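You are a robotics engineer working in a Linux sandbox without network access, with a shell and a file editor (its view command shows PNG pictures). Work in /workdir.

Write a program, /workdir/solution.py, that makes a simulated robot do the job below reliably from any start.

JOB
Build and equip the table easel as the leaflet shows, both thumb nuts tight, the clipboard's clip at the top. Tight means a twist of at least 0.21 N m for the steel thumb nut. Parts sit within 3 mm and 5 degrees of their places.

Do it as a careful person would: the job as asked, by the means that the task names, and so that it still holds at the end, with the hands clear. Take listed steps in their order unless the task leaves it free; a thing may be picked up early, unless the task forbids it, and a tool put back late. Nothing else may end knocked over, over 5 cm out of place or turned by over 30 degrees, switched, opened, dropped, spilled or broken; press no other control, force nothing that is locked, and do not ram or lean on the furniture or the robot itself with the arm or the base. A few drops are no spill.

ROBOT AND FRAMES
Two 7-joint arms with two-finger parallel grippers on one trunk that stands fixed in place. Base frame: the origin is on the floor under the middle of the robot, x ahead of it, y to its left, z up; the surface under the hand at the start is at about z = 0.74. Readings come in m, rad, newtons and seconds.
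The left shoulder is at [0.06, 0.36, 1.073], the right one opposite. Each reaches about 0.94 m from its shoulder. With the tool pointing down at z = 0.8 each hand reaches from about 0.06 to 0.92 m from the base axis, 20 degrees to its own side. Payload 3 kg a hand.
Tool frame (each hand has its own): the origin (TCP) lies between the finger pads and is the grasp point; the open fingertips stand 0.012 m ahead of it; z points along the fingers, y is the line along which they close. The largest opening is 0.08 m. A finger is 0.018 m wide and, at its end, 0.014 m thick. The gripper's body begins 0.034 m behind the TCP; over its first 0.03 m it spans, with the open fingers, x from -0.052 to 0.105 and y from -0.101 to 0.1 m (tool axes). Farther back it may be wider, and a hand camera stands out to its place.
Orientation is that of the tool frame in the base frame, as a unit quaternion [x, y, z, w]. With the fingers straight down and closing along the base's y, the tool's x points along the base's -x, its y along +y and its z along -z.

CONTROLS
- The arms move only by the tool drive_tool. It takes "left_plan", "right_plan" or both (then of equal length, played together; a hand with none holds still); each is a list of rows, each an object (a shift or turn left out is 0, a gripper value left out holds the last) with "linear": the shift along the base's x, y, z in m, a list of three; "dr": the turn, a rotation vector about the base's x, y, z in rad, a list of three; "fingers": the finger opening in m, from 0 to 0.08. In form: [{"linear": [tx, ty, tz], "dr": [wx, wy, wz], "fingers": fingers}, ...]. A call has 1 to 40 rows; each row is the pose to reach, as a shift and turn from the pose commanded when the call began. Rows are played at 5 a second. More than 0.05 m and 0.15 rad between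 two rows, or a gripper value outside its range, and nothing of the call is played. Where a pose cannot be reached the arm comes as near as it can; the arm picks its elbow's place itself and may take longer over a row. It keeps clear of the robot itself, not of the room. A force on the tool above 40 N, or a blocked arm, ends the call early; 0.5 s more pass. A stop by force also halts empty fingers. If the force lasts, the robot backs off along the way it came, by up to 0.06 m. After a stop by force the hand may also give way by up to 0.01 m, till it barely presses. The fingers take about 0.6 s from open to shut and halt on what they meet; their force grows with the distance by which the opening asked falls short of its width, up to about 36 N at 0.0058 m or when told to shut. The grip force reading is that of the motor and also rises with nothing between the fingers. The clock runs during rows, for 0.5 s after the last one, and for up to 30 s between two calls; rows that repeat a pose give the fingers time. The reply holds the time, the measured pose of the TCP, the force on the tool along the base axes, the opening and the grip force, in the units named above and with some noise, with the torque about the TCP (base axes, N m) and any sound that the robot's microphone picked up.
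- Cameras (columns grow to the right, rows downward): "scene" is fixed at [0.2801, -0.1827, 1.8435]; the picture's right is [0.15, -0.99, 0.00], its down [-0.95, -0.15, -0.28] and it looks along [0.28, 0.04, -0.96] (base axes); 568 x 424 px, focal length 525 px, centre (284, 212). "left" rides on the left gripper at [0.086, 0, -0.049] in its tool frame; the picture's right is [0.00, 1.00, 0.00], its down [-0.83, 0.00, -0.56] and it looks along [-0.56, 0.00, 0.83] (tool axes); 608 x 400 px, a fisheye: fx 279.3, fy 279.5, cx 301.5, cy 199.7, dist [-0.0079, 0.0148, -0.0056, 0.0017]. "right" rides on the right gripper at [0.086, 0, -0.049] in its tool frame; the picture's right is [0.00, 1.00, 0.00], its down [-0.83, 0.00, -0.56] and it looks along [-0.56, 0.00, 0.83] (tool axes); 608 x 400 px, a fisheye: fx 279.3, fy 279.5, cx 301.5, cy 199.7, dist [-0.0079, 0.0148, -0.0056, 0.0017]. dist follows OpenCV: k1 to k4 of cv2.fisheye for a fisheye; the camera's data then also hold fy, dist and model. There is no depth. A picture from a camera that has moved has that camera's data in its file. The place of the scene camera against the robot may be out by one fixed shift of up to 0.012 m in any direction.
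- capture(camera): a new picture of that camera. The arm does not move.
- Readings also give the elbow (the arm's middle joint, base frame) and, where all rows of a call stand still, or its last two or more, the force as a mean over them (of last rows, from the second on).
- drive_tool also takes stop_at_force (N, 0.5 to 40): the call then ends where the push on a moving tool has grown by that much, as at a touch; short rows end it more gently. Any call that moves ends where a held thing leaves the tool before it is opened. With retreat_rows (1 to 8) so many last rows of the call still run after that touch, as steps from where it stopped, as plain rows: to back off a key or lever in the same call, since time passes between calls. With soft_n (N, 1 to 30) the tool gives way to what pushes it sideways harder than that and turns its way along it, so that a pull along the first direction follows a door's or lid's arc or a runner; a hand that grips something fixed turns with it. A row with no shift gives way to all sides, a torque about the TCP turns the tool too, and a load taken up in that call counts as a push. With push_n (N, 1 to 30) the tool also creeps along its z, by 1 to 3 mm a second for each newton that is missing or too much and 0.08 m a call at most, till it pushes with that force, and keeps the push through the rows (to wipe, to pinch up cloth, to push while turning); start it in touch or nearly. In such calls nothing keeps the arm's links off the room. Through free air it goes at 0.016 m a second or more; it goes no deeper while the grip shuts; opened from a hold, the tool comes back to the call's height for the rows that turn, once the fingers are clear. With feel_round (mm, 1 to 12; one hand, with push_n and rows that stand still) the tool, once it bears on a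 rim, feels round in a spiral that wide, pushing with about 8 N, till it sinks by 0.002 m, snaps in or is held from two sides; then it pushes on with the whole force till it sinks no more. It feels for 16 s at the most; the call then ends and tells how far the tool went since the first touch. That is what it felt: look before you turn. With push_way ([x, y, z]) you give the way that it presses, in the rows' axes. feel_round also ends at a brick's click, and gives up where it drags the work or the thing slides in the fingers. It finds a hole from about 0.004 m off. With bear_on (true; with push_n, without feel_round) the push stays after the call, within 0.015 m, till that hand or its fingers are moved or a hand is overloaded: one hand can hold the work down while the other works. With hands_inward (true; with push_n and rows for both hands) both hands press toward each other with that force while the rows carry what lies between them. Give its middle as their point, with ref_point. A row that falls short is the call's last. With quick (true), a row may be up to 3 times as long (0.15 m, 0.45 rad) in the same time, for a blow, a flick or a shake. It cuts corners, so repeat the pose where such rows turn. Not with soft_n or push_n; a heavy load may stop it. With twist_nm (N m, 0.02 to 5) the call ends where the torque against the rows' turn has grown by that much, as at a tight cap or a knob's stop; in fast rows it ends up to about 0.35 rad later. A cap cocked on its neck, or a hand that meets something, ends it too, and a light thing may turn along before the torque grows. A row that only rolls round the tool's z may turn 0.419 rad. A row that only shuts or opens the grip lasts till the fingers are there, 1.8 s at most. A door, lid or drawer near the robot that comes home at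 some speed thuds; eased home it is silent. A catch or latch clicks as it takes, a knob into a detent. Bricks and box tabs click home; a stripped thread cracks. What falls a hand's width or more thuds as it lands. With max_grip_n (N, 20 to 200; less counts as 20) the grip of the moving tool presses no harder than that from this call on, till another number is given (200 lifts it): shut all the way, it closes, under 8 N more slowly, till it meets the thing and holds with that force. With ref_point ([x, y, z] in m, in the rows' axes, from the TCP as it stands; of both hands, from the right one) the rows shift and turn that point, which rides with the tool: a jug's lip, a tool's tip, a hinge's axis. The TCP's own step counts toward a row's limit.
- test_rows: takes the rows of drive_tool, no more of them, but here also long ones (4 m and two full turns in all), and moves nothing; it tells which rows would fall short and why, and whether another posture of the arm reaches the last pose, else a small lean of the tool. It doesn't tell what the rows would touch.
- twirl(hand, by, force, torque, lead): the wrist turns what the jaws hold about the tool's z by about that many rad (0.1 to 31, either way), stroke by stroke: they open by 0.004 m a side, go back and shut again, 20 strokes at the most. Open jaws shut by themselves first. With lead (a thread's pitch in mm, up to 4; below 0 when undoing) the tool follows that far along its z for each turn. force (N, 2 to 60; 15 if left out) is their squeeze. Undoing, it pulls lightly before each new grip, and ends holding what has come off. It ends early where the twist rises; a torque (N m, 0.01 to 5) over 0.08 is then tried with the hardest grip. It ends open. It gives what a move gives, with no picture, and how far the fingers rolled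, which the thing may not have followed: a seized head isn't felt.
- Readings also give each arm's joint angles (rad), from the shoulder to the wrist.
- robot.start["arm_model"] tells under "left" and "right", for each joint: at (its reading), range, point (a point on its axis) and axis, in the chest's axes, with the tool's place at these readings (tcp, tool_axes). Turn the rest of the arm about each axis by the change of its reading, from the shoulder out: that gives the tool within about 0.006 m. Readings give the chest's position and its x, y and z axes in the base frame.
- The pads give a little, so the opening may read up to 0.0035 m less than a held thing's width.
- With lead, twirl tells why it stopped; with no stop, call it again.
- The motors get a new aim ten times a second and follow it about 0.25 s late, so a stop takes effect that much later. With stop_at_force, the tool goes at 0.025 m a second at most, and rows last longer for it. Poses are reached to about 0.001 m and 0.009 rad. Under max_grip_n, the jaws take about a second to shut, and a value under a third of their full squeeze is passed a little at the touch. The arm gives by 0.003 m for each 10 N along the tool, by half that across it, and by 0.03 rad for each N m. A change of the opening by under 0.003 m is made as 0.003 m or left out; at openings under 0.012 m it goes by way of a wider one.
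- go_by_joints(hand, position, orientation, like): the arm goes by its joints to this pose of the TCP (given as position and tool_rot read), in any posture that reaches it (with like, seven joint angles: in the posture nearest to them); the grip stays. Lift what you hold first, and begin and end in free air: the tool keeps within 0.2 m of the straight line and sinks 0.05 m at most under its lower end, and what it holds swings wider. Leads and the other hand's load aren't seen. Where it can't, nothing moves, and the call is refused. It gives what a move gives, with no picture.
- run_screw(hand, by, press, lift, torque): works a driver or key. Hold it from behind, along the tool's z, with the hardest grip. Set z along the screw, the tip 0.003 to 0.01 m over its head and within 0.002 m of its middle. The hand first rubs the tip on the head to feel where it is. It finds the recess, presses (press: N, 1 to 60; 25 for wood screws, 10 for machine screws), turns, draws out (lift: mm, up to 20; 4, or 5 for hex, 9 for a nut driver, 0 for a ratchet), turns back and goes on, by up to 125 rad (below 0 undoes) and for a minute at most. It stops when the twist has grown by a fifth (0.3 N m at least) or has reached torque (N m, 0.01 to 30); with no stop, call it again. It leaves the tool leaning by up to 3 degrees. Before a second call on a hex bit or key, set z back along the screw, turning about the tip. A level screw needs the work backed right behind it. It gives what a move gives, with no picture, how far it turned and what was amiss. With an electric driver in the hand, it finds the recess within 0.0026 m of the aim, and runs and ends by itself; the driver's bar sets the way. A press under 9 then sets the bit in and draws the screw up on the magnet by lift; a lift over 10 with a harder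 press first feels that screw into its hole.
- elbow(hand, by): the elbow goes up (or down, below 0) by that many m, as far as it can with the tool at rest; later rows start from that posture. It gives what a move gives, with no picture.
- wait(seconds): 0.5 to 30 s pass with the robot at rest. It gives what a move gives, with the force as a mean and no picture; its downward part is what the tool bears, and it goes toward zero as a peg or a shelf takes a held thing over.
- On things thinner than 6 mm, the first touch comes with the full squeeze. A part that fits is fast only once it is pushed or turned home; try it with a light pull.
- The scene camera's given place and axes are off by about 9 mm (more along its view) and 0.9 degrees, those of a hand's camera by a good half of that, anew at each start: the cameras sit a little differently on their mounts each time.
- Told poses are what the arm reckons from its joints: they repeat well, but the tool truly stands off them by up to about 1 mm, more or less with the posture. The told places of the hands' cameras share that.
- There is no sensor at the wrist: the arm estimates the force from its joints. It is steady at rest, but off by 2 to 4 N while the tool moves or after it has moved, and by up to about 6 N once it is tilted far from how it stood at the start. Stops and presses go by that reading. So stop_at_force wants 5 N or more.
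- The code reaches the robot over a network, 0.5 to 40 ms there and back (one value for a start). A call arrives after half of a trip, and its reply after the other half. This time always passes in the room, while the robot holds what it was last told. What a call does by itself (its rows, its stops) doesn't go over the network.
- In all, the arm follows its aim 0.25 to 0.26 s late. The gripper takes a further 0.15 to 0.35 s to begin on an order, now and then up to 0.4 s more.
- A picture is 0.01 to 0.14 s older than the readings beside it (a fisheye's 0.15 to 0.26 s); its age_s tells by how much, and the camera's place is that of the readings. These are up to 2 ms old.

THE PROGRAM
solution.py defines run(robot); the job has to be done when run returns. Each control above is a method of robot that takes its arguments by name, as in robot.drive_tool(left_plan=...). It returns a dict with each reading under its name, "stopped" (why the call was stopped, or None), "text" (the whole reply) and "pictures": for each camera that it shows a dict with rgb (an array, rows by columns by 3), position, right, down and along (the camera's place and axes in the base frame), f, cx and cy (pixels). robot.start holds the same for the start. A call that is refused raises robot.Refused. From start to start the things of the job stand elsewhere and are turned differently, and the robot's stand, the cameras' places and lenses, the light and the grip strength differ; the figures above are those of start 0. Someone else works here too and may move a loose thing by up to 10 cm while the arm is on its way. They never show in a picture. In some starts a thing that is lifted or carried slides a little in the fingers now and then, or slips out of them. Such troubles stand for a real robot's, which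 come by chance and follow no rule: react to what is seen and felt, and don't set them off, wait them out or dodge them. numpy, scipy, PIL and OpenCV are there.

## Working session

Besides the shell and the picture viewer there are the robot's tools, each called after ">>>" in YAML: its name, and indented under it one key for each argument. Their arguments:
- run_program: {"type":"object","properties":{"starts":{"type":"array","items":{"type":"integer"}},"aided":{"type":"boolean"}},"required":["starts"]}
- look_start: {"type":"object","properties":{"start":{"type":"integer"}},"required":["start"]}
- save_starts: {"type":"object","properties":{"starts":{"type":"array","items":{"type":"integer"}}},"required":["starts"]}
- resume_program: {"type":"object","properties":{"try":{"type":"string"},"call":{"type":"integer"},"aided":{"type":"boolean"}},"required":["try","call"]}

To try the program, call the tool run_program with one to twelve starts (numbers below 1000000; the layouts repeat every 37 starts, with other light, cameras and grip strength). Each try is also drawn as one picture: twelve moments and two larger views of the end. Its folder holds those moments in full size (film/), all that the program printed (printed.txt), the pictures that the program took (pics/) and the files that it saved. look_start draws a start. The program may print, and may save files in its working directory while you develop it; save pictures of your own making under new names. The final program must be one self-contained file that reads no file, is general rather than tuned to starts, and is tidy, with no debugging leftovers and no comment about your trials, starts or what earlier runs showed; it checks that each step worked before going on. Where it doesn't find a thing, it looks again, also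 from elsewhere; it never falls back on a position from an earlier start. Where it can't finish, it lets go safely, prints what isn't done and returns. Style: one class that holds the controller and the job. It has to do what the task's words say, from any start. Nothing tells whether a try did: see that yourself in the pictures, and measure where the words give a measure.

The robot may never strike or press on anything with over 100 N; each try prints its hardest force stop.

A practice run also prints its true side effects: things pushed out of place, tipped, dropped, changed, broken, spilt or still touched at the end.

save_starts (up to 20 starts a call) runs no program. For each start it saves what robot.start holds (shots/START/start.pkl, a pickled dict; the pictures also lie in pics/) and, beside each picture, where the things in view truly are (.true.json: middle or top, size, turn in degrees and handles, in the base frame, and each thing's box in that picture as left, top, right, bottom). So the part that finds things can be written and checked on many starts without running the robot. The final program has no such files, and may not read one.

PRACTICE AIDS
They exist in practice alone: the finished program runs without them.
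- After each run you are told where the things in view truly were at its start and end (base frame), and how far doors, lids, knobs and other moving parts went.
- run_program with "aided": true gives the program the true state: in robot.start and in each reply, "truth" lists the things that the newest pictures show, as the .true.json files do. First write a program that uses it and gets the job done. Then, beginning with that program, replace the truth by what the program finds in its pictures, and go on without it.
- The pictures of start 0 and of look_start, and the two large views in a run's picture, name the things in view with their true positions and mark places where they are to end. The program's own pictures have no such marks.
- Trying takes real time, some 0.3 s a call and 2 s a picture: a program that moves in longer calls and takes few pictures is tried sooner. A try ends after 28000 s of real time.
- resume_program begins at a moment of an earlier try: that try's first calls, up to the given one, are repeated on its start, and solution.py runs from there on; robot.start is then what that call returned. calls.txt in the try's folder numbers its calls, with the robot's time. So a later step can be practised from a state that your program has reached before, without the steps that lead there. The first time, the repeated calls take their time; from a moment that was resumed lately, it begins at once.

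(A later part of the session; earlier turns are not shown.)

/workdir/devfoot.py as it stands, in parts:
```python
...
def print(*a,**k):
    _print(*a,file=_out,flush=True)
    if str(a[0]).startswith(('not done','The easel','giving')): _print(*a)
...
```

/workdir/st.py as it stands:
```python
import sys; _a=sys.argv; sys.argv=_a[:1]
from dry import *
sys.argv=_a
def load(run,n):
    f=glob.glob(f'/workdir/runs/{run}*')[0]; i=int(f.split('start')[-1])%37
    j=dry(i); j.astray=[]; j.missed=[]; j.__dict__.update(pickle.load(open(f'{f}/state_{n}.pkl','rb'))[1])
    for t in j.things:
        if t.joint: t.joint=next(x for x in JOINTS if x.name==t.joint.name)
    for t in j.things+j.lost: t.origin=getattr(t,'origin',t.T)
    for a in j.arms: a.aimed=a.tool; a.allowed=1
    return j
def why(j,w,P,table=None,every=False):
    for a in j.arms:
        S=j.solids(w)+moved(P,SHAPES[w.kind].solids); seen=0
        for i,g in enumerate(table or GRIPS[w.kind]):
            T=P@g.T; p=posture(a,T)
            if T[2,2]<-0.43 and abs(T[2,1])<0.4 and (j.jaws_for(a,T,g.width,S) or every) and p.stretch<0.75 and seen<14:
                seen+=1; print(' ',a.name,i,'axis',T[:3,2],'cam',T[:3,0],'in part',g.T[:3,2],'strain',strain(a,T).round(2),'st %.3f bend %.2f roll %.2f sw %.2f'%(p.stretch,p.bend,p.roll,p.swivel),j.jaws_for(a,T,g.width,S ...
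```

```bash
cd /workdir && cat q9.py; cat pv.py; grep -n "def " solution.py
```

```text
from st import *
from dev import tile, draw
import json,os
from PIL import Image
def pic(f):
    p=json.load(open(f[:-4]+'.json')); p['rgb']=np.array(Image.open(f).convert('RGB')); v=make_view(p)
    v.tool=v.T@inv(dry(0).arms[1].mount) if not hasattr(pic,'m') else v.T@inv(pic.m)
    pic.m=getattr(pic,'m',None) if hasattr(pic,'m') else dry(0).arms[1].mount
    v.blinds=moved(v.tool,finger_solids(0.085)+[PALM]); return v
ims=[]
for run,true in zip(sys.argv[1].split(','),sys.argv[2].split(',')):
    d=glob.glob(f'runs/*_start{run}')[-1]; fs=sorted(glob.glob(d+'/pics/*.png'),key=lambda f:int(os.path.basename(f).split('_')[0]))[-2:]
    j=fake(int(run)%37); out=''
    parts=[(jt.seat if jt.kind!='nut' else shift(*jt.seat[:2,3],NUT_SEAT),SHAPES[jt.kind]) for jt in JOINTS if jt.kind!='clipboard']
    easel=joined((np.eye(4),PLATE),*parts); cs=[jt for jt in JOINTS if jt.kind=='clipboard'][0].seat
    for f in fs:
        v=pic(f); occ=moved(j.plate@cs,SHAPES['clipboard'].solids)
        P=search([v],easel,[j.plate],grid(*[steps(0.014,0.002)]*3),occ,2)
        e=best_fit([v],easel,P,(5,5,5,1,1,1),occ,(6,4,3,2,1.5))
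        oth=moved(e.T,easel.solids); r=[]
        for sp in ((1,1,1,1,1,1),(0.5,3,0.15,0.1,0.1,0.3)):
            c=fit([v],SHAPES['clipboard'],e.T@cs,sp,oth,(6,4,2.5,1.5)); r.append(mm(inv(e.T@cs)@c.T)[:3])
        out+=f' | {os.path.basename(f)[-9:-4]} sup {e.support:.2f} {c.support:.2f} {r[0]} {r[1]}'
    ims.append(draw(v,[],scale=0.75,gain=1.1) if len(sys.argv)>3 else None)
    print(run,'true',true,out,flush=True)
if len(sys.argv)>3: tile(ims,3)
# pv.py RUN list x y r   |  pv.py RUN n n n ... [s=] [c=]
import sys,glob,json,os,cv2,numpy as np
d=glob.glob(f'runs/{sys.argv[1]}*')[0]; fs={int(os.path.basename(f).split('_')[0]):f for f in glob.glob(d+'/pics/*.png')}
o=dict(a.split('=') for a in sys.argv if '=' in a); A=[a for a in sys.argv[2:] if '=' not in a]
if A[0]=='list':
    x,y,r=map(float,A[1:4]); out=[]
    for n in sorted(fs):
        p=json.load(open(fs[n][:-4]+'.json')); P=np.array(p['position']); a=np.array(p['along'])+0.25*np.array(p['down'])*0; q=P+a*(0.765-P[2])/min(a[2],-0.05)
        if np.hypot(q[0]-x,q[1]-y)<r: out.append(f'{n}{os.path.basename(fs[n])[len(str(n).zfill(3))+1]}:{P[2]*1000-749:.0f}')
    print(' '.join(out))
else:
    s=float(o.get('s',0.75)); c=int(o.get('c',3)); ims=[]
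    for n in map(int,A):
        im=cv2.imread(fs[n])[::-1,::-1]
        if 'z' in o: im=im[20:220,150:454]
        im=cv2.resize(np.ascontiguousarray(im),None,fx=s,fy=s,interpolation=cv2.INTER_CUBIC); cv2.putText(im,str(n),(5,20),0,0.7,(0,255,255),2); ims.append(im)
    ims+=[ims[0]*0]*(-len(ims)%c); cv2.imwrite('v/m1.png',np.vstack([np.hstack(ims[i:i+c]) for i in range(0,len(ims),c)]))
26:def pose(position=(0, 0, 0), rotation=None):
34:def shift(x=0.0, y=0.0, z=0.0):
38:def turn(x=0.0, y=0.0, z=0.0):
43:def twist(six):
47:def untwist(T):
51:def apply(T, points):
55:def about(point, T):
60:def unit(v):
64:def yaw_of(T):
68:def angle_between(a, b):
72:def align(a, b):
77:def levelled(T):
81:def wrap(angle):
87:def hull(corners):
95:def box(xs, ys, zs):
100:def ring_points(radius, z, count, centre=(0, 0)):
105:def cylinder(radius, zs, centre=(0, 0)):
109:def moved(T, solids):
118:def line(a, b, pitch=4.0, dark=(0, 0, 0)):
127:def outline(corners, pitch=4.0, dark=0):
136:def rectangle(xs, ys, z, pitch=4.0, dark=0):
140:def box_edges(xs, ys, zs, pitch=4.0):
145:def circle(radius, z, count, centre=(0, 0), dark=0):
150:def moved_edges(T, edges):
154:def skin_of(solids, pitch=8 * MM):
164:def shape(solids, edges, rods=()):
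169:def joined(*placed):
176:def flanks(rod, eye):
188:def first_hit(eye, ways, solids, grow=0.0):
204:def hidden(eye, points, solids, grow):
209:def clearance(points, solids, limit=0.03):
229:def place(x=0.0, y=0.0, z=0.0, yaw=0.0):
233:def on_slope(x):
238:def plate_shape():
248:def cheek_shape():
261:def strip_shape(width, length, height, holes):
267:def ledge_shape():
275:def clipboard_shape():
286:def ring_shape(radius, bore, height, dark=0):
292:def nut_shape():
298:def peg_shape():
304:def cup_shape():
309:def stand_shape():
337:def distance(kind, T, solids, limit=0.012):
351:def make_view(picture):
360:def project(view, points):
370:def rays(view, pixels):
382:def in_frame(view, pixels, margin=4):
390:def sample(image, pixels):
399:def visible_edges(view, model, T, others=(), margin=4):
410:def edge_normals(view, edges):
419:def contrast(before, after, sign):
427:def measure_edges(view, edges, reach):
450:def jacobian(points, slopes, T):
455:def solve(J, offsets, weights, error, spread, scale):
465:def in_units(spread):
470:def fit(views, model, T, spread, others=(), reaches=(5, 3, 2, 1.5), prior=None):
503:def grid(*axes):
508:def steps(limit, pitch):
512:def search(views, model, poses, shifts, others=(), width=1.5, keep=3, plain=0.25):
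530:def best_fit(views, model, poses, spread, others=(), reaches=(3, 2, 1.5)):
534:def plan_picture(view, xs, ys, z):
542:def plate_guess(views, z):
557:def calibrate(views, T, others):
595:def middle_of(kind):
600:def floor_under(point, solids, above=0.2):
605:def compare(view, solids):
629:def strange_patches(view, solids, kinds):
653:def resting(kind, rotation, spot, floor):
659:def showing(views, spot, solids):
667:def identify(kind, spot, views, solids, may_tilt=True, span=12 * MM):
690:def relief(solids, centre):
699:def landings(thing, views, solids):
706:    def landing(T):
724:def trace_long_part(thing, views, solids):
728:    def settle(T, turns, shifts):
741:def room_around(frame, solids):
759:def box_skin(xs, ys, zs, pitch):
765:def fingertip_shape():
787:def both_fingers(points, opening):
792:def finger_solids(opening):
798:def posture(arm, T):
800:    def across(v, axis):
819:def strain(arm, T):
827:def arm_skin(arm, T):
833:def leeway(arm, T, opening, solids, limit=11 * MM):
841:def tool_pose(position, axis, heading):
846:def heading_of(arm, T):
852:def radial(arm, point):
856:def blend(arm, A, B, share, turn_share):
866:def between(arm, A, B, stride, swing=0.13):
873:def paced(poses, strides):
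885:def grips(width, spots, headings, leans=range(-36, 37, 6), force=36, cost=0.0, back=0.0):
899:def skew_grips(width, height, depths, leans, force=36):
906:def reframed(T, table):
911:def strip_grips(width, thickness, ends):
920:def overturned(kind):
968:def drags_for(thing):
980:def alike(kind):
986:def make_joint(name, kind, seat, entry, hosts=()):
1021:def stance_of(T):
1025:def nearest_stance(T):
1029:def cells_near(cell, reach):
1033:def plate_gap(plates, T, kind):
1042:def wrenching(way, point):
1050:def plate_way(cost, goal, start):
1069:    def __init__(self, robot):
1086:    def note(self, reply):
1100:    def stuck(self, reason):
1106:    def drive(self, arm, poses, fingers=None, **options):
1137:    def go(self, arm, *goals, stride=0.04, rest=2, **options):
1145:    def set_fingers(self, arm, opening, **options):
1148:    def solids(self, *without):
1154:    def gap(self, arm, T, opening, solids, limit=0.015):
1159:    def skim(self, arm, way, level, opening, solids):
1163:        def in_reach(efforts):
1171:        def apart(T, end):
1174:        def free(T, margin):
1194:    def route(self, arm, goal, opening):
1207:        def harm(poses):
1227:    def travel(self, arm, goal, fingers=None):
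1234:    def follow(self, arm, goal, fingers=None):
1245:    def park(self, arm):
1258:    def look(self, arm):
1264:    def viewpoint(self, arms, target, distance, steep=0.7, unlike=()):
1282:    def look_at(self, target, distance, arms=None, **wishes):
1292:    def find_kit(self):
1334:    def find_fingertips(self, arm, view):
1345:    def missing(self):
1349:    def forget(self, thing):
1356:    def lay(self, thing, T):
1364:    def adopt(self, kind, found, views):
1366:        def fits_in(T):
1390:    def spot_parts(self, views):
1401:            def close(patch, others, reach=15 * MM):
1413:    def find_missing(self):
1436:    def jaws_for(self, arm, T, width, solids):
1438:        def free(spare, low=0.0):
1446:    def failures_at(self, tools):
1455:    def plan(self, thing, goal, start=None, arms=None, without=(), beside=()):
1478:        def jaws(arm, i, g):
1491:    def fitting(self, thing, seat, start=None, **terms):
1498:    def in_view(self, *without):
1503:    def mounted(self, *names):
1507:    def doubt_all(self):
1512:    def set_plate(self, T):
1518:    def measure_easel(self, view, span=0.015):
1543:    def measure_load(self, arm, view, fresh=False):
1571:    def measure_thing(self, thing, views, spread=(3, 3, 0.7, 0.7, 0.7, 2), reaches=(6, 4, 2.5, 1.5), least=0.6):
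1579:    def check_place(self, thing, arm):
1589:    def seat_of(self, joint, like=None):
1605:    def measure_seat(self, joint, view):
1615:    def measure_joint(self, joint, arm):
1623:    def misfit(self, thing, joint):
1630:    def sits_well(self, thing, joint, views):
1635:    def verify(self, thing, joint, views):
1654:    def creep(self, arm, goal, force=6, stride=1.5 * MM):
1658:    def approach(self, arm, thing, hold, opening):
1666:    def grasp(self, plan):
1683:    def pick(self, plan):
1699:    def aim(self, arm, goal):
1703:    def release(self, arm, opening):
1708:    def set_down(self, plan):
1728:    def let_down(self, arm):
1736:    def hover(self, joint, arm, above):
1748:    def press_in(self, arm, seat):
1756:    def ease_in(self, joint, arm, seat):
1772:    def insert(self, joint, plan):
1798:    def mount(self, joint, plan):
1826:    def stroke(self, arm, axis, solids):
1841:    def tighten(self, nut):
1885:    def above(self, level, *without):
1889:    def loose(self, *kinds):
1892:    def rests(self, thing):
1898:    def spots(self, thing, keep_off=(), on_plate=True):
1921:    def stretch(self, arms, kind, poses):
1926:    def shelve(self, thing, takers, accept, keep_off=(), on_plate=True):
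1951:    def relay(self, thing, seat):
1956:        def handy(rest):
1964:        def in_the_open(rest):
1970:    def plan_drag(self, thing, rolling=ROLL):
1985:        def stages(way):
2003:    def drag(self, thing, rolling=ROLL):
2010:    def holds_through(self, thing, holds, stages):
2020:    def pull(self, arm, hold, thing, way):
2040:    def unblock(self, thing):
2046:            def helps(*spots):
2054:    def get_at(self, thing):
2059:    def dig_out(self, thing):
2072:    def stand_up(self, peg):
2085:    def turn_up(self, thing, seat):
2103:    def hand_over(self, give, take):
2121:    def rescue(self, joint):
2126:        def grippable(thing, spot, joints):
2141:    def gaps_to(self, thing, stances):
2145:    def survey_stances(self, immovable=()):
2166:    def overreach(self, joint, plates, arms=None):
2171:    def supposing(self, plate, test, added=()):
2181:    def take_stance(self, drawbacks, accept, immovable=(), tries=20):
2195:    def bring_in_reach(self, joint, accept, arms=None):
2201:    def make_room(self, thing, accept, tries):
2210:    def plate_offset(self, goal):
2214:    def restore_plate(self):
2220:    def clear_way(self, way):
2226:        def grippable(thing, spot):
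2249:    def handle_for(self, way):
2265:    def slide_plate(self, way, tolerance=4 * MM):
2285:    def lead_plate(self, arm, goals, tolerance):
2306:    def is_done(self, joint):
2309:    def hampers(self, thing, seat):
2315:    def advance(self, joint):
2325:        def servable():
2328:        def direct():
2368:    def put_away(self, thing, on_plate=True):
2373:    def recover(self):
2389:    def persist(self, step, finished, patience=14):
2408:    def inspect(self):
2419:    def next_joint(self):
2422:    def finish(self):
2432:    def run(self):
2449:def run(robot):
```

```bash
cd /workdir && sed -n 2141,2305p solution.py; sed -n 2366,2455p solution.py; sed -n 1510,1542p solution.py
```

```text
    def gaps_to(self, thing, stances):
        """How far a round thing lies from the plate as it stands now, and in each of the stances."""
        return [plate_gap(plates, inv(self.stand) @ thing.T, thing.kind) for plates in (inv(self.stand) @ self.plate, stances)]

    def survey_stances(self, immovable=()):
        """For each stance of the plate, what it costs to slide it there and how many loose things lie there."""
        fixed = moved(self.stand, STAND.solids[1:])
        fixed += [s for thing in self.things if thing.seat is None and thing.kind not in ROUND
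                  for s in moved(thing.T, SHAPES[thing.kind].solids)]
        rims = np.einsum("...ij,pj->...pi", STANCES[..., :2, :2], PLATE_RIM[:, :2]) + STANCES[..., None, :2, 3]
        margin = room_around(self.stand, fixed)(rims).min(-1)
        crowd = sum(self.gaps_to(thing, STANCES)[1] < PLATE_BERTH for thing in self.loose(*ROUND) if thing.seat is None)
        toll = 0.3 + (7 * MM / (margin + 1e-5)) ** 3 + 0.3 * crowd
        borne = np.all((STANCES[..., 0, :] @ PLATE_LOADS.T) > -195 * MM, -1)
        toll[(margin < 2 * MM) | ~borne] = np.inf
        cost, present = np.full(toll.shape, np.inf), nearest_stance(inv(self.stand) @ self.plate)
        cost[present] = 0
        if margin[present] < 4 * MM:
            toll[cells_near(present, 7)] = np.minimum(toll[cells_near(present, 7)], 50)
        for now, gaps in (self.gaps_to(thing, STANCES) for thing in immovable):
            toll[gaps < min(now, PLATE_BERTH + 3 * MM)] = np.inf
        for _ in range(100):
            cost = np.minimum(cost, ndimage.grey_erosion(cost, structure=-STRIDES, mode="constant", cval=np.inf) + toll)
        return Record(cost=cost, crowd=crowd, margin=margin)

    def overreach(self, joint, plates, arms=None):
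        """The stretch that a joint asks for with the plate at these poses; the clamp's parts ask for that of the nuts."""
        joints = NUT_JOINTS if joint.kind in ("bar", "washer", "nut") else [joint]
        return np.max([self.stretch(arms or self.arms, one.kind, plates @ one.seat) for one in joints], 0)

    def supposing(self, plate, test, added=()):
        """The result of a test with the plate standing at a pose, and with some things added."""
        present, things = self.plate, self.things
        self.things = things + list(added)
        self.set_plate(plate)
        result = test()
        self.things = things
        self.set_plate(present)
        return result

    def take_stance(self, drawbacks, accept, immovable=(), tries=20):
        """Slides the plate to the handiest stance that passes a test, given the drawback of each.  Tells whether it did."""
        found = self.survey_stances(immovable)
        score = drawbacks + 0.5 * found.cost + 5 * found.crowd + np.where(found.margin > 6 * MM, 0, np.inf)
        for _ in range(tries):
            best = np.unravel_index(score.argmin(), score.shape)
            if not np.isfinite(score[best]):
                break
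            score[cells_near(best, 2)] = np.inf
            if self.supposing(self.stand @ STANCES[best], accept):
                self.slide_plate(plate_way(found.cost, best, inv(self.stand) @ self.plate))
                return True
        return False

    def bring_in_reach(self, joint, accept, arms=None):
        """Slides the plate to a stance in which a joint is within reach and that passes a test."""
        drawbacks = 4 * (np.maximum(self.overreach(joint, self.stand @ STANCES, arms) - 0.68, 0) / 0.01) ** 2
        if not self.take_stance(drawbacks + 40 * norm(STANCES - np.eye(4), axis=(-1, -2)) * (joint.kind == "tape"), accept):
            raise self.stuck(f"the {joint.name} is out of reach wherever the plate stands")

    def make_room(self, thing, accept, tries):
        """Slides the plate away from a round thing beside it, to a stance that passes a test.  Tells whether it did."""
        if thing.kind not in ROUND or thing.seat is not None:
            return False
        now, gaps = self.gaps_to(thing, STANCES)
        drawbacks = np.where(np.minimum(gaps, 0.09) > now + 0.012, -1000 * np.minimum(gaps, 0.06), np.inf)
        hemmed = [other for other in self.loose(*ROUND) if other.seat is None and not self.plan(other, other.T)]
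        return self.take_stance(drawbacks, accept, hemmed, tries)

    def plate_offset(self, goal):
        """How far the plate's farthest point is from a goal."""
        return norm((apply(self.plate, PLATE_RIM) - apply(goal, PLATE_RIM))[:, :2], axis=1).max()

    def restore_plate(self):
        cost, home = self.survey_stances().cost, nearest_stance(np.eye(4))
        if not np.isfinite(cost[home]):
            raise RuntimeError("the plate has no way back")
        self.slide_plate(plate_way(cost, home, inv(self.stand) @ self.plate), 1.2 * MM)

    def clear_way(self, way):
        """Moves the loose things out of the plate's way, and washers and nuts to where they can be gripped afterwards."""
        swept = [s for T in way for s in moved(self.stand @ T, PLATE.solids[:1])]
        end = self.stand @ way[-1]
        clamp = [Record(kind=joint.kind, T=end @ joint.seat, seat=None, joint=None) for joint in JOINTS if joint.kind in ("bar", "nut")]

        def grippable(thing, spot):
            probe = Record(kind=thing.kind)
            self.lay(probe, spot)
            later = spot if probe.seat is None else end @ probe.seat
            return self.supposing(end, lambda: self.plan(thing, later, later), clamp)

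        for thing in self.loose(*ROUND):
            needed = thing.kind in ("washer", "nut")
            now, gaps = self.gaps_to(thing, way)
            nearest = gaps.min() if thing.seat is None else np.inf
            if nearest < PLATE_BERTH or needed and not grippable(thing, thing.T):
                joint = next(joint for joint in JOINTS if joint.kind == thing.kind and not self.mounted(joint.name))
                takers = [min(self.arms, key=lambda arm: self.stretch([arm], thing.kind, end @ joint.seat))]
                if not self.shelve(thing, takers, lambda spot: grippable(thing, spot), swept, on_plate=needed):
                    in_way = nearest < min(PLATE_BERTH, now - 3 * MM)
                    if (in_way or needed) and not self.plan(thing, thing.T) and self.unblock(thing):
                        return self.clear_way(way)
                    if in_way:
                        raise self.stuck(f"the {thing.kind} can't be moved out of the plate's way")
                if self.lost:
                    self.find_missing()
                    return self.clear_way(way)

    def handle_for(self, way):
        """The hand and the grip, in the plate's frame, with which the plate is best slid along a way."""
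        holds = [(grip.T, grip) for grip in HANDLES["plate"]]
        holds += [(thing.seat @ grip.T, grip) for thing in self.mounted() for grip in HANDLES.get(thing.kind, ())]
        plates = self.stand @ way
        options = [(grip.cost / 2 + (wrenching(way, T[:3, 3]) / 0.06) ** 2 + strain(arm, plates @ T).max(), arm, T, grip.width + 0.012)
                   for arm in self.arms for T, grip in holds]
        riders = [thing for thing in self.things if thing.seat is not None]
        own = PLATE.solids[1:] + [s for thing in riders for s in moved(thing.seat, SHAPES[thing.kind].solids)]
        others = [s for thing in self.things if thing.seat is None for s in moved(thing.T, SHAPES[thing.kind].solids)]
        for cost, arm, T, opening in sorted(options, key=lambda option: option[0]):
            if np.isfinite(cost) and all(leeway(arm, P @ T @ shift(z=-back), opening, others + moved(P, own)) >= 0
                                         for P in [*plates[::3], plates[-1]] for back in (0, 0.015, 0.035)):
                return arm, T, opening
        raise self.stuck("the plate can't be taken hold of")

    def slide_plate(self, way, tolerance=4 * MM):
        """Takes hold of the plate and slides it along a way."""
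        self.clear_way(way)
        arm, handle, opening = self.handle_for(way)
        goals = list(self.stand @ way)
        self.travel(arm, self.plate @ handle @ shift(z=-0.035), opening)
        self.measure_easel(self.look(arm))
        self.go(arm, self.plate @ handle @ shift(z=-0.02), rest=1)
        try:
            if self.creep(arm, self.plate @ handle, 8, 4 * MM) and norm((arm.tool - self.plate @ handle)[:3, 3]) > 2 * MM:
                raise RuntimeError("the hand met something at the plate")
            self.set_fingers(arm, 0, max_grip_n=200)
            self.lead_plate(arm, goals, tolerance)
        except RuntimeError:
            self.doubt_all()
            raise
        finally:
            self.release(arm, opening)
        self.measure_easel(self.look(arm))

    def lead_plate(self, arm, goals, tolerance):
        """Leads the gripped plate through the goals in short stages, measuring it after each, as it turns a little in the grip."""
        height, caught = arm.tool[2, 3], inv(self.plate) @ arm.tool
        reached = stalled = 0
        while stalled < 6:
            self.measure_easel(self.look(arm))
            offsets, hold = [self.plate_offset(goal) for goal in goals], inv(levelled(self.plate)) @ arm.tool
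            if offsets[-1] < tolerance or min(offsets) > 0.025 or abs(yaw_of(hold @ inv(caught))) > 30 * DEG:
                break
            stalled = 0 if np.argmin(offsets) > reached else stalled + 1
            reached = max(reached, np.argmin(offsets))
            tools = [shift(z=height - (goal @ hold)[2, 3]) @ goal @ hold for goal in goals[reached + 1:reached + 4] or goals[-1:]]
            rows = [T for A, B in zip([arm.tool] + tools, tools) for T in between(arm, A, B, 4 * MM, 0.02)]
            arm.aimed = arm.tool    # so the rows keep the push by which the arm has given
            self.drive(arm, rows + rows[-1:] * 2)
            self.set_plate(arm.tool @ inv(hold))
        if self.plate_offset(goals[-1]) > 0.02:
            raise RuntimeError("the plate doesn't follow the hand")

    # ------------------------------------------------------------ the job

        return self.bring_in_reach(joint, direct, arms)

    def put_away(self, thing, on_plate=True):
        """Sets a thing down anywhere free."""
        if not self.shelve(thing, self.arms, lambda spot: True, on_plate=on_plate):
            raise self.stuck(f"there is no place for the {thing.kind}")

    def recover(self):
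        """After a failed step: notes what has left the fingers, draws the hands back and looks for the plate if it has gone."""
        for arm in self.arms:
            if not arm.parked:
                self.drive(arm, [arm.aimed] * 3)
                if arm.load:
                    try:
                        self.measure_load(arm, self.look(arm))
                    except RuntimeError:
                        self.put_away(arm.load)
                cramped = self.gap(arm, arm.tool, arm.opening, self.solids()) < 4 * MM
                if (self.astray or cramped) and (arm.tool - self.stand)[2, 3] < 0.17:
                    self.go(arm, shift(z=0.07 if self.astray else 0.03) @ arm.tool, stride=8 * MM)
        if self.astray:
            self.measure_easel(self.look_at(apply(self.plate, (0, -0.04, 0)), 0.3, unlike=self.astray[1:]), 0.1)

    def persist(self, step, finished, patience=14):
        """Repeats a step till it has done its work, recovering from each failure."""
        failures = 0
        for _ in range(5 * patience):
            if finished():
                return
            try:
                if failures:
                    self.recover()
                step()
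                for arm in self.arms:
                    arm.allowed = 1
            except (RuntimeError, self.robot.Refused) as trouble:
                print("trouble:", trouble)
                failures += 1
                if failures >= patience:
                    break
        raise RuntimeError("a step failed too often")

    def inspect(self):
        """Looks at the finished easel and checks the parts that lie in the open."""
        views = []
        for target in ((0.02, -0.13, 0.03), (-0.02, 0.02, 0.08)):
            views.insert(0, self.look_at(apply(self.plate, target), 0.22, unlike=[view.T[:3, 2] for view in views]))
            self.measure_easel(views[0])
        for thing in self.mounted():
            if thing.kind in ("peg", "clipboard", "tape", *CUPS):
                self.verify(thing, thing.joint, showing(views, apply(thing.T, middle_of(thing.kind)), self.solids(thing)))
        self.checked = True

    def next_joint(self):
        return next((joint for joint in JOINTS if not self.is_done(joint)), None)

    def finish(self):
        """Lets go of whatever is held and takes both hands away."""
        for arm in self.arms:
            for step in (self.recover, lambda: arm.load and self.put_away(arm.load), lambda: arm.load and self.let_down(arm),
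                         lambda: self.park(arm)):
                try:
                    step()
                except (RuntimeError, self.robot.Refused) as trouble:
                    print("trouble:", trouble)

    def run(self):
        try:
            self.persist(self.find_kit, lambda: self.ready, 3)
            for _ in range(len(JOINTS) + 16):
                joint = self.next_joint()
                if joint:
                    self.persist(lambda: self.advance(joint), lambda: self.next_joint() is not joint)
                else:
                    self.persist(self.inspect, lambda: self.checked or self.next_joint(), 3)
        except (RuntimeError, self.robot.Refused) as trouble:
            print("giving up:", trouble)
        if self.ready:
            self.finish()
        undone = [joint.name for joint in JOINTS if not self.is_done(joint)]
        print("not done: " + ", ".join(undone) if undone else "The easel is built and equipped.")


def run(robot):
    EaselJob(robot).run()
        self.doubted = [thing for thing in self.mounted() if thing.joint.hosts and thing.joint.name not in covered]

    def set_plate(self, T):
        self.plate = T
        for thing in self.things:
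            if thing.seat is not None:
                thing.T = T @ thing.seat

    def measure_easel(self, view, span=0.015):
        """Corrects the pose of the plate with all that is on it, if the view shows enough of them.

        If it has been pushed it is looked for within the span.
        """
        parts = self.mounted()
        easel = joined((np.eye(4), PLATE), *((thing.seat, SHAPES[thing.kind]) for thing in parts))
        others = [s for s in self.in_view(*parts) if min(norm(s.middle - apply(self.plate, own.middle)) for own in PLATE.solids) > 1e-6]
        if len(visible_edges(view, easel, self.plate, others)) < 120:
            return
        flat, spread = shift(z=self.stand[2, 3] - self.plate[2, 3]) @ levelled(self.plate), (2, 2, 0.8, 0.2, 0.2, 0.7)
        found = fit([view], easel, self.plate, spread, others, (6, 4, 2.5, 1.5), prior=flat)
        if found.support < 0.62:
            pivot = view.tool[:3, 3] if span < 0.02 else flat[:3, 3]
            poses = [about(pivot, turn(z=a)) @ flat for a in steps(10 + 100 * span, 1) * DEG]
            poses = search([view], easel, poses, grid(*[steps(span, max(1.5 * MM, span / 24))] * 2, [0]), others, 2)
            found = max(found, best_fit([view], easel, poses, spread, others, (5, 3, 2, 1.5)), key=lambda result: result.support)
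        if found.support < 0.43:
            self.astray.append(view.T[:3, 2])
            raise RuntimeError("the easel isn't seen where it was")
        if self.plate_offset(found.T) > 0.015:
            self.doubt_all()
        self.astray = []
        self.set_plate(found.T)
```

```bash
cd /workdir && python - <<'E'
import json,glob,os,numpy as np
d='runs/045_start172/pics'
fs=sorted(glob.glob(d+'/*.json'),key=lambda f:int(os.path.basename(f).split('_')[0]))
for f in fs[-42:]:
    p=json.load(open(f)); print(os.path.basename(f),np.round(p['position'],3),np.round(p['along'],2))
E
```

```text
610_right.json [ 0.778 -0.512  0.873] [-0.    0.47 -0.88]
615_right.json [ 0.776 -0.516  0.856] [ 0.01  0.47 -0.88]
618_right.json [ 0.665 -0.157  0.946] [ 0.3   0.47 -0.83]
620_right.json [ 0.666 -0.157  0.943] [ 0.31  0.46 -0.83]
623_right.json [ 0.671 -0.157  0.922] [ 0.3   0.47 -0.83]
627_right.json [ 0.639 -0.24   1.013] [ 0.    0.56 -0.83]
629_right.json [ 0.417 -0.048  0.846] [ 0.54  0.15 -0.83]
634_right.json [ 0.417 -0.047  0.829] [ 0.55  0.14 -0.82]
637_right.json [ 0.753 -0.328  0.854] [ 0.01  0.56 -0.83]
639_right.json [ 0.754 -0.328  0.828] [ 0.    0.56 -0.83]
642_right.json [ 0.753 -0.328  0.861] [ 0.    0.56 -0.83]
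646_right.json [0.576 0.211 0.855] [-0.65 -0.18 -0.74]
651_right.json [0.57  0.208 0.84 ] [-0.65 -0.18 -0.74]
657_right.json [0.575 0.21  0.855] [-0.65 -0.17 -0.74]
662_right.json [0.57  0.209 0.839] [-0.64 -0.18 -0.74]
665_right.json [ 0.696 -0.332  0.85 ] [-0.18  0.64 -0.75]
667_right.json [ 0.687 -0.306  0.887] [-0.06  0.29 -0.96]
669_right.json [ 0.685 -0.291  0.9  ] [-0.05  0.17 -0.98]
671_right.json [ 0.684 -0.281  0.9  ] [-0.05  0.17 -0.98]
673_right.json [ 0.683 -0.273  0.899] [-0.04  0.17 -0.98]
679_right.json [ 0.682 -0.267  0.894] [-0.05  0.17 -0.98]
681_right.json [ 0.684 -0.282  0.89 ] [-0.07  0.29 -0.95]
683_right.json [ 0.687 -0.267  0.89 ] [-0.08  0.3  -0.95]
685_right.json [ 0.686 -0.266  0.89 ] [-0.07  0.3  -0.95]
689_right.json [ 0.686 -0.271  0.876] [-0.07  0.31 -0.95]
691_right.json [ 0.685 -0.262  0.897] [-0.05  0.22 -0.97]
693_right.json [ 0.684 -0.249  0.898] [-0.04  0.16 -0.99]
695_right.json [ 0.684 -0.238  0.899] [-0.04  0.16 -0.99]
697_right.json [ 0.685 -0.228  0.899] [-0.04  0.16 -0.99]
699_right.json [ 0.684 -0.22   0.899] [-0.04  0.16 -0.99]
704_right.json [ 0.68  -0.212  0.894] [-0.03  0.16 -0.99]
706_right.json [ 0.682 -0.233  0.886] [-0.07  0.31 -0.95]
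708_right.json [ 0.686 -0.216  0.888] [-0.07  0.31 -0.95]
710_right.json [ 0.686 -0.216  0.873] [-0.06  0.31 -0.95]
713_right.json [ 0.684 -0.208  0.904] [-0.07  0.32 -0.95]
716_left.json [0.412 0.306 0.887] [ 0.43 -0.12 -0.9 ]
722_left.json [0.408 0.307 0.87 ] [ 0.42 -0.12 -0.9 ]
725_left.json [ 0.63  -0.089  0.875] [-0.18 -0.39 -0.9 ]
727_left.json [ 0.631 -0.089  0.856] [-0.19 -0.39 -0.9 ]
730_left.json [ 0.629 -0.093  0.89 ] [-0.19 -0.39 -0.9 ]
732_left.json [ 0.561 -0.037  0.958] [ 0.49 -0.29 -0.83]
734_left.json [0.72  0.161 1.006] [-0.28 -0.49 -0.83]
```

```bash
cd /workdir && sed -n 2306,2367p solution.py; sed -n 984,1066p solution.py; sed -n 1069,1105p solution.py; ls; 
```

```text
    def is_done(self, joint):
        return bool(self.mounted(joint.name)) and (joint.kind != "nut" or joint.name in self.tight)

    def hampers(self, thing, seat):
        """Whether a loose thing lies on the plate where it is in the way of another of its kind, or would be shut in by it."""
        if thing.seat is None:
            return False
        return thing.kind not in ROUND or norm((thing.T - seat)[:2, 3]) < 0.035 or not self.plan(thing, thing.T)

    def advance(self, joint):
        """Takes the next step toward a joint: the joint itself, or whatever it needs first."""
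        while self.doubted and not any(arm.load for arm in self.arms):
            thing = self.doubted.pop()
            self.verify(thing, thing.joint, [])
        self.find_missing()
        things, seat = self.loose(joint.kind) or self.mounted(joint.name), self.seat_of(joint)
        things = [thing for thing in things if self.hampers(thing, seat)] or things
        holder = next((arm for arm in self.arms if arm.load), None)

        def servable():
            return self.fitting(things[0], self.seat_of(joint), self.seat_of(joint), without=things + self.mounted(joint.name))

        def direct():
            return [plan for plan in (self.fitting(thing, self.seat_of(joint)) for thing in things) if plan]

        if holder:
            held = holder.load
            held.tries += 1
            plan = held.kind == joint.kind and held.tries < 3 and not self.doubted and self.fitting(held, seat)
            return self.mount(joint, plan) if plan else self.put_away(held) if held.tries < 5 else self.let_down(holder)
        for thing in self.loose(joint.kind):
            if norm((thing.T - seat)[:3, 3]) < 8 * MM and self.misfit(thing, joint) < 0.8:
                return self.verify(thing, joint, [])
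        for thing in self.things if joint.hosts and joint.kind != "clipboard" else []:
            if thing.kind == "clipboard" and thing.seat is not None:
                return self.put_away(thing)
        if joint.kind != "cheek" and any(self.stand_up(peg) for peg in self.loose("peg") if peg.T[2, 2] < 0.5):
            return None
        allowed = {"slat": 2 * MM, CUPS[0]: 3 * MM}.get(joint.kind, np.inf)
        if self.plate_offset(self.stand) > allowed and self.restored.count(joint.kind) < 2:
            self.restored.append(joint.kind)
            return self.restore_plate()
        if self.rescue(joint):
            return None
        if joint.kind in ("bar", "washer", "nut") and self.overreach(joint, self.plate) > 0.705 or not servable():
            return self.bring_in_reach(joint, servable)
        if self.mounted(joint.name):
            return self.tighten(self.mounted(joint.name)[0])
        plans = direct()
        if plans:
            return self.mount(joint, min(plans, key=lambda plan: plan.cost))
        grippable = [thing for thing in things if self.plan(thing, thing.T)]
        if any(thing.kind not in ROUND and thing.T[2, 2] < 0.7 and self.turn_up(thing, seat) or self.relay(thing, seat)
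               for thing in grippable):
            return None
        if any(self.get_at(thing) for thing in things if not any(thing is other for other in grippable)):
            return None
        if not grippable and self.plate_offset(self.stand) > 0.02:
            return self.restore_plate()
        arms = [arm for arm in self.arms if any(self.plan(thing, thing.T, arms=[arm]) for thing in grippable)]
        return self.bring_in_reach(joint, direct, arms)



def make_joint(name, kind, seat, entry, hosts=()):
    """A part's place in the plate's frame, how far it sinks in there (mm), and the joints that carry it."""
    return Record(name=name, kind=kind, seat=seat, entry=entry * MM, hosts=hosts)


CHEEKS = ("left cheek", "right cheek")
SIDES = (("left", 1), ("right", -1))
JOINTS = [*(make_joint(f"{name} cheek", "cheek", place(0, 70 * side), 11) for name, side in SIDES),
          make_joint("clamp bar", "bar", place(STUD_X, 0, 16), STUD_TOP - 16),
          *(make_joint(f"{name} washer", "washer", place(STUD_X, STUD_Y * side, 28), STUD_TOP - 28) for name, side in SIDES),
          *(make_joint(f"{name} nut", "nut", place(STUD_X, STUD_Y * side, 39), STUD_TOP - 39) for name, side in SIDES),
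          make_joint("middle slat", "slat", on_slope(DOWELS[1]), 7.5, CHEEKS),
          make_joint("top slat", "slat", on_slope(DOWELS[2]), 7.5, CHEEKS),
          make_joint("ledge", "ledge", on_slope(DOWELS[0]), 7.5, CHEEKS),
          *(make_joint(f"{name} peg", "peg", on_slope(DOWELS[2]) @ place(0, 107 * side, 1), 9, ("top slat",)) for name, side in SIDES),
          make_joint("clipboard", "clipboard", on_slope(DOWELS[0]) @ place(62.5, 0, 10), 18, ("ledge",)),
          make_joint("tape", "tape", place(80, -164), 20),
          make_joint("yellow cup", "yellow cup", place(-2, -164, -12), 12),
          make_joint("blue cup", "blue cup", place(-78, -164, -12), 12)]
NUT_SEAT, NUT_GRIP, PITCH = 33 * MM, 19.5 * MM, 1.0 * MM
NUT_JOINTS = [joint for joint in JOINTS if joint.kind == "nut"]


# ---------------------------------------------------------------- stances of the plate
# Where the studs or the post are out of reach, the plate is slid and turned on the mat for a while.

STANCE_AXES = np.arange(-180, 41, 5), np.arange(-100, 61, 5), np.arange(-10, 91, 2.5)
STANCES = np.array([place(x, y, 0, yaw) for x, y, yaw in grid(*STANCE_AXES)]).reshape(*map(len, STANCE_AXES), 4, 4)
STRIDES = norm(grid(*[(-1, 0, 1)] * 3), axis=1).reshape(3, 3, 3)
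PLATE_RIM = rectangle((-112, 124.6), (-198, 122), 0, 8)[:, :3]
PLATE_BERTH = 7 * MM
# Points of the plate that must stay over the mat, since parts are pressed in there.
PLATE_LOADS = np.array([(x * MM, y * MM, 0, 1) for x, y in ((STUD_X, STUD_Y), (38, 107), (-50, 0), (-40, -164))])


def stance_of(T):
    return np.r_[T[:2, 3] / MM, yaw_of(T) / DEG]


def nearest_stance(T):
    return tuple(np.abs(axis - value).argmin() for axis, value in zip(STANCE_AXES, stance_of(T)))


def cells_near(cell, reach):
    return tuple(slice(max(0, i - reach), i + reach + 1) for i in cell)


def plate_gap(plates, T, kind):
    """For each pose of the plate, how far a round thing at T lies from it."""
    offset = apply(T, middle_of(kind))[:2] - plates[..., :2, 3]
    local = np.einsum("...ji,...j->...i", plates[..., :2, :2], offset) - PLATE.solids[0].middle[:2]
    outside = np.maximum(np.abs(local) - np.ptp(PLATE_RIM, axis=0)[:2] / 2, 0)
    radius = SHAPES[kind].solids[0].radius if T[2, 2] < 0.99 else np.abs(SHAPES[kind].edges[:, 0]).max()
    return norm(outside, axis=-1) - radius


def wrenching(way, point):
    """The largest twist that a hand at a point of the plate needs to slide it along a way, for each newton of its friction."""
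    centre, spread = np.array([6, -25, 0]) * MM, 0.11
    moves = np.array([untwist(pose(-centre) @ inv(A) @ B @ pose(centre)) for A, B in zip(way, way[1:])])
    forces = unit(moves[:, [0, 1, 5]] * (1, 1, spread))
    return np.abs(spread * forces[:, 2] + np.cross(centre - point, forces * (1, 1, 0))[:, 2]).max()


def plate_way(cost, goal, start):
    """Poses that lead from the start to a stance, down the slope of the cost and smoothed."""
    padded, cells = np.pad(cost, 1, constant_values=np.inf), [np.array(goal)]
    while cost[tuple(cells[-1])] > 0:
        nearby = padded[cells_near(cells[-1] + 1, 1)] + np.where(STRIDES > 0, STRIDES, np.inf)
        cells.append(cells[-1] + np.unravel_index(nearby.argmin(), nearby.shape) - 1)
    way = np.array([[axis[i] for axis, i in zip(STANCE_AXES, cell)] for cell in cells[::-1]])
    way = np.vstack([stance_of(start), ndimage.uniform_filter1d(way, 3, axis=0, mode="nearest")[1:-1], way[-1]])
    return np.array([place(x, y, 0, yaw) for x, y, yaw in way])


# ---------------------------------------------------------------- the robot and its job

class EaselJob:
    """Drives the robot, keeps track of the parts and builds the easel.

    A step that fails raises RuntimeError with the reason.
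    def __init__(self, robot):
        self.robot = robot
        start = robot.start
        self.arms = []
        for name, side in (("left", 1), ("right", -1)):
            shoulder = start["chest position"] + np.array(start["arm_model"][name]["point"][0]) @ start["chest axes"]
            self.arms.append(Record(name=name, side=side, shoulder=shoulder, load=None, parked=False, allowed=1))
        self.stand = self.plate = None
        self.things, self.lost, self.doubted, self.tight = [], [], [], set()
        self.searched, self.astray, self.restored, self.missed = [], [], [], []
        self.ready = self.checked = False
        self.note(start)
        for arm in self.arms:
            arm.aimed, arm.mount = arm.tool, inv(arm.tool) @ make_view(start["pictures"][arm.name]).T

    # ------------------------------------------------------------ moving

    def note(self, reply):
        for arm in self.arms:
            rotation = Rotation.from_quat(reply[arm.name + "_tool_rot"]).as_matrix()
            arm.tool = pose(reply[arm.name + "_position"], rotation)
            arm.opening = reply[arm.name + "_gripper_width"]
            arm.force = np.array(reply[arm.name + "_wrist_force"])
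            arm.moment = np.array(reply[arm.name + "_moment"])
            arm.joints = np.array(reply[arm.name + "_joint angles"])
            if arm.load:
                arm.load.T = arm.tool @ arm.load.in_hand
        if "thud" in reply.get("heard", ""):
            self.doubt_all()
        return reply

    def stuck(self, reason):
        """The error for a step for which there is no plan.  The next try may take the arms nearer to their limits."""
        for arm in self.arms:
            arm.allowed = 1.16
        return RuntimeError(reason)

ba.py
base.py
build.py
cam.py
cand_v2.py
cand_v3.py
cand_v4.py
cand_v5.py
corr0.pkl
corr1.pkl
dev.py
devfoot.py
dr.sh
dry.py
e1.py
e10.py
e11.py
e12.py
e13.py
e14.py
e15.py
e16.py
e17.py
e18.py
e19.py
e2.py
e20.py
e21.py
e22.py
e23.py
e24.py
e25.py
e26.py
e27.py
e28.py
e3.py
e4.py
e5.py
e9.py
ed.py
ev.sh
fake.py
final_v1.py
final_v2.py
final_v3.py
final_v4.py
final_v5.py
hv.py
j1.py
j2.py
j3.py
j4.py
lg.py
lint.py
m_clip.py
m_fing.py
m_hold.py
m_plate.py
m_things.py
mc.py
metro.py
metro2.py
nuts.py
o4.txt
orth.py
pics
pr.sh
pv.py
q1.py
q10.py
q2.py
q3.py
q4.py
q5.py
q6.py
q7.py
q8.py
q9.py
r132.py
r136.py
r136b.py
r142.py
r142b.py
r142c.py
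r151.py
r151b.py
r164.py
r167a.py
r167b.py
rows.py
rp.py
runs
sc.py
shots
slips.py
solution.py
src
src_bak1
src_bak10
src_bak11
src_bak12
src_bak13
src_bak14
src_bak15
src_bak16
src_bak2
src_bak3
src_bak4
src_bak5
src_bak6
src_bak7
src_bak8
src_bak9
st.py
start0
stats.py
sv.py
t.py
t1.py
t10.py
t11.py
t12.py
t13.py
t14.py
t15.py
t2.py
t3.py
t4.py
t5.py
t6.py
t7.py
t8.py
t9.py
tab.py
tab2.py
tr.py
v
vt.py
x1.py
x2.py
x3.py
x4.py
x_survey.py
xd.py
xd2.py
zv.py
```

```bash
cd /workdir && timeout 200 python q9.py 201,204,168,169,170,171,172,174,175,176,177,178 0,0,0,0,0,0,0,0,0,0,0,0 pic
```

```text
201 true 0  | right sup 0.69 0.62 [-0.4 -1.5  0.9] [-0.7 -0.7  0.4] | right sup 0.74 0.78 [0.6 0.3 1.1] [0.6 0.4 0.2]
204 true 0  | right sup 0.69 0.66 [-1.  -1.6  0.7] [-1.  -0.5  0.3] | right sup 0.68 0.85 [ 0.1 -0.7  0.1] [ 0.1 -0.5 -0. ]
168 true 0  | right sup 0.68 0.76 [0.9 1.2 1. ] [0.6 0.9 0.1] | right sup 0.66 0.76 [0.3 0.7 0.7] [0.2 0.8 0.2]
169 true 0  | right sup 0.72 0.80 [ 0.6 -3.3  1.7] [0.6 0.8 0.3] | right sup 0.68 0.93 [-0.1 -0.2  0.7] [-0.2 -0.2  0.2]
170 true 0  | right sup 0.66 0.84 [-0.3 -0.7 -0.2] [-0.4 -0.5 -0.1] | right sup 0.69 0.79 [-1.1 -0.3  0.6] [-1.  -0.4  0.2]
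171 true 0  | right sup 0.75 0.66 [-0.7 -1.7  0.8] [-0.8 -0.6  0.3] | right sup 0.78 0.90 [0.  0.2 0.3] [0.1 0.3 0.1]
172 true 0  | _left sup 0.15 0.21 [ 0.1 -2.2 -0.6] [-1.6 -1.3 -0. ] | _left sup 0.21 0.24 [ 1.7 -0.8  0.5] [-1.  -5.8  0. ]
174 true 0  | right sup 0.71 0.84 [0.7 1.6 0.3] [ 0.5  1.5 -0. ] | right sup 0.75 0.78 [0.5 1.8 0.7] [0.4 1.9 0.1]
175 true 0  | _left sup 0.65 0.76 [1.4 2.1 1. ] [0.9 1.7 0.1] | _left sup 0.70 0.63 [-0.7  0.7  0.9] [-0.8  0.5  0.3]
176 true 0  | right sup 0.73 0.65 [-0.9 -1.8  1.1] [-1.   0.   0.3] | right sup 0.71 0.84 [-0.  -0.9  0.2] [-0.  -0.8  0. ]
177 true 0  | right sup 0.67 0.64 [-0.7 -1.   1.1] [-0.8  1.1  0.2] | right sup 0.63 0.80 [-0.  -0.3  0.3] [ 0.  -0.1  0.1]
178 true 0  | right sup 0.67 0.68 [-0.8 -0.4  0.2] [-0.5  1.1  0. ] | right sup 0.75 0.69 [-1.   1.   0.4] [-0.7  1.1  0.3]
```

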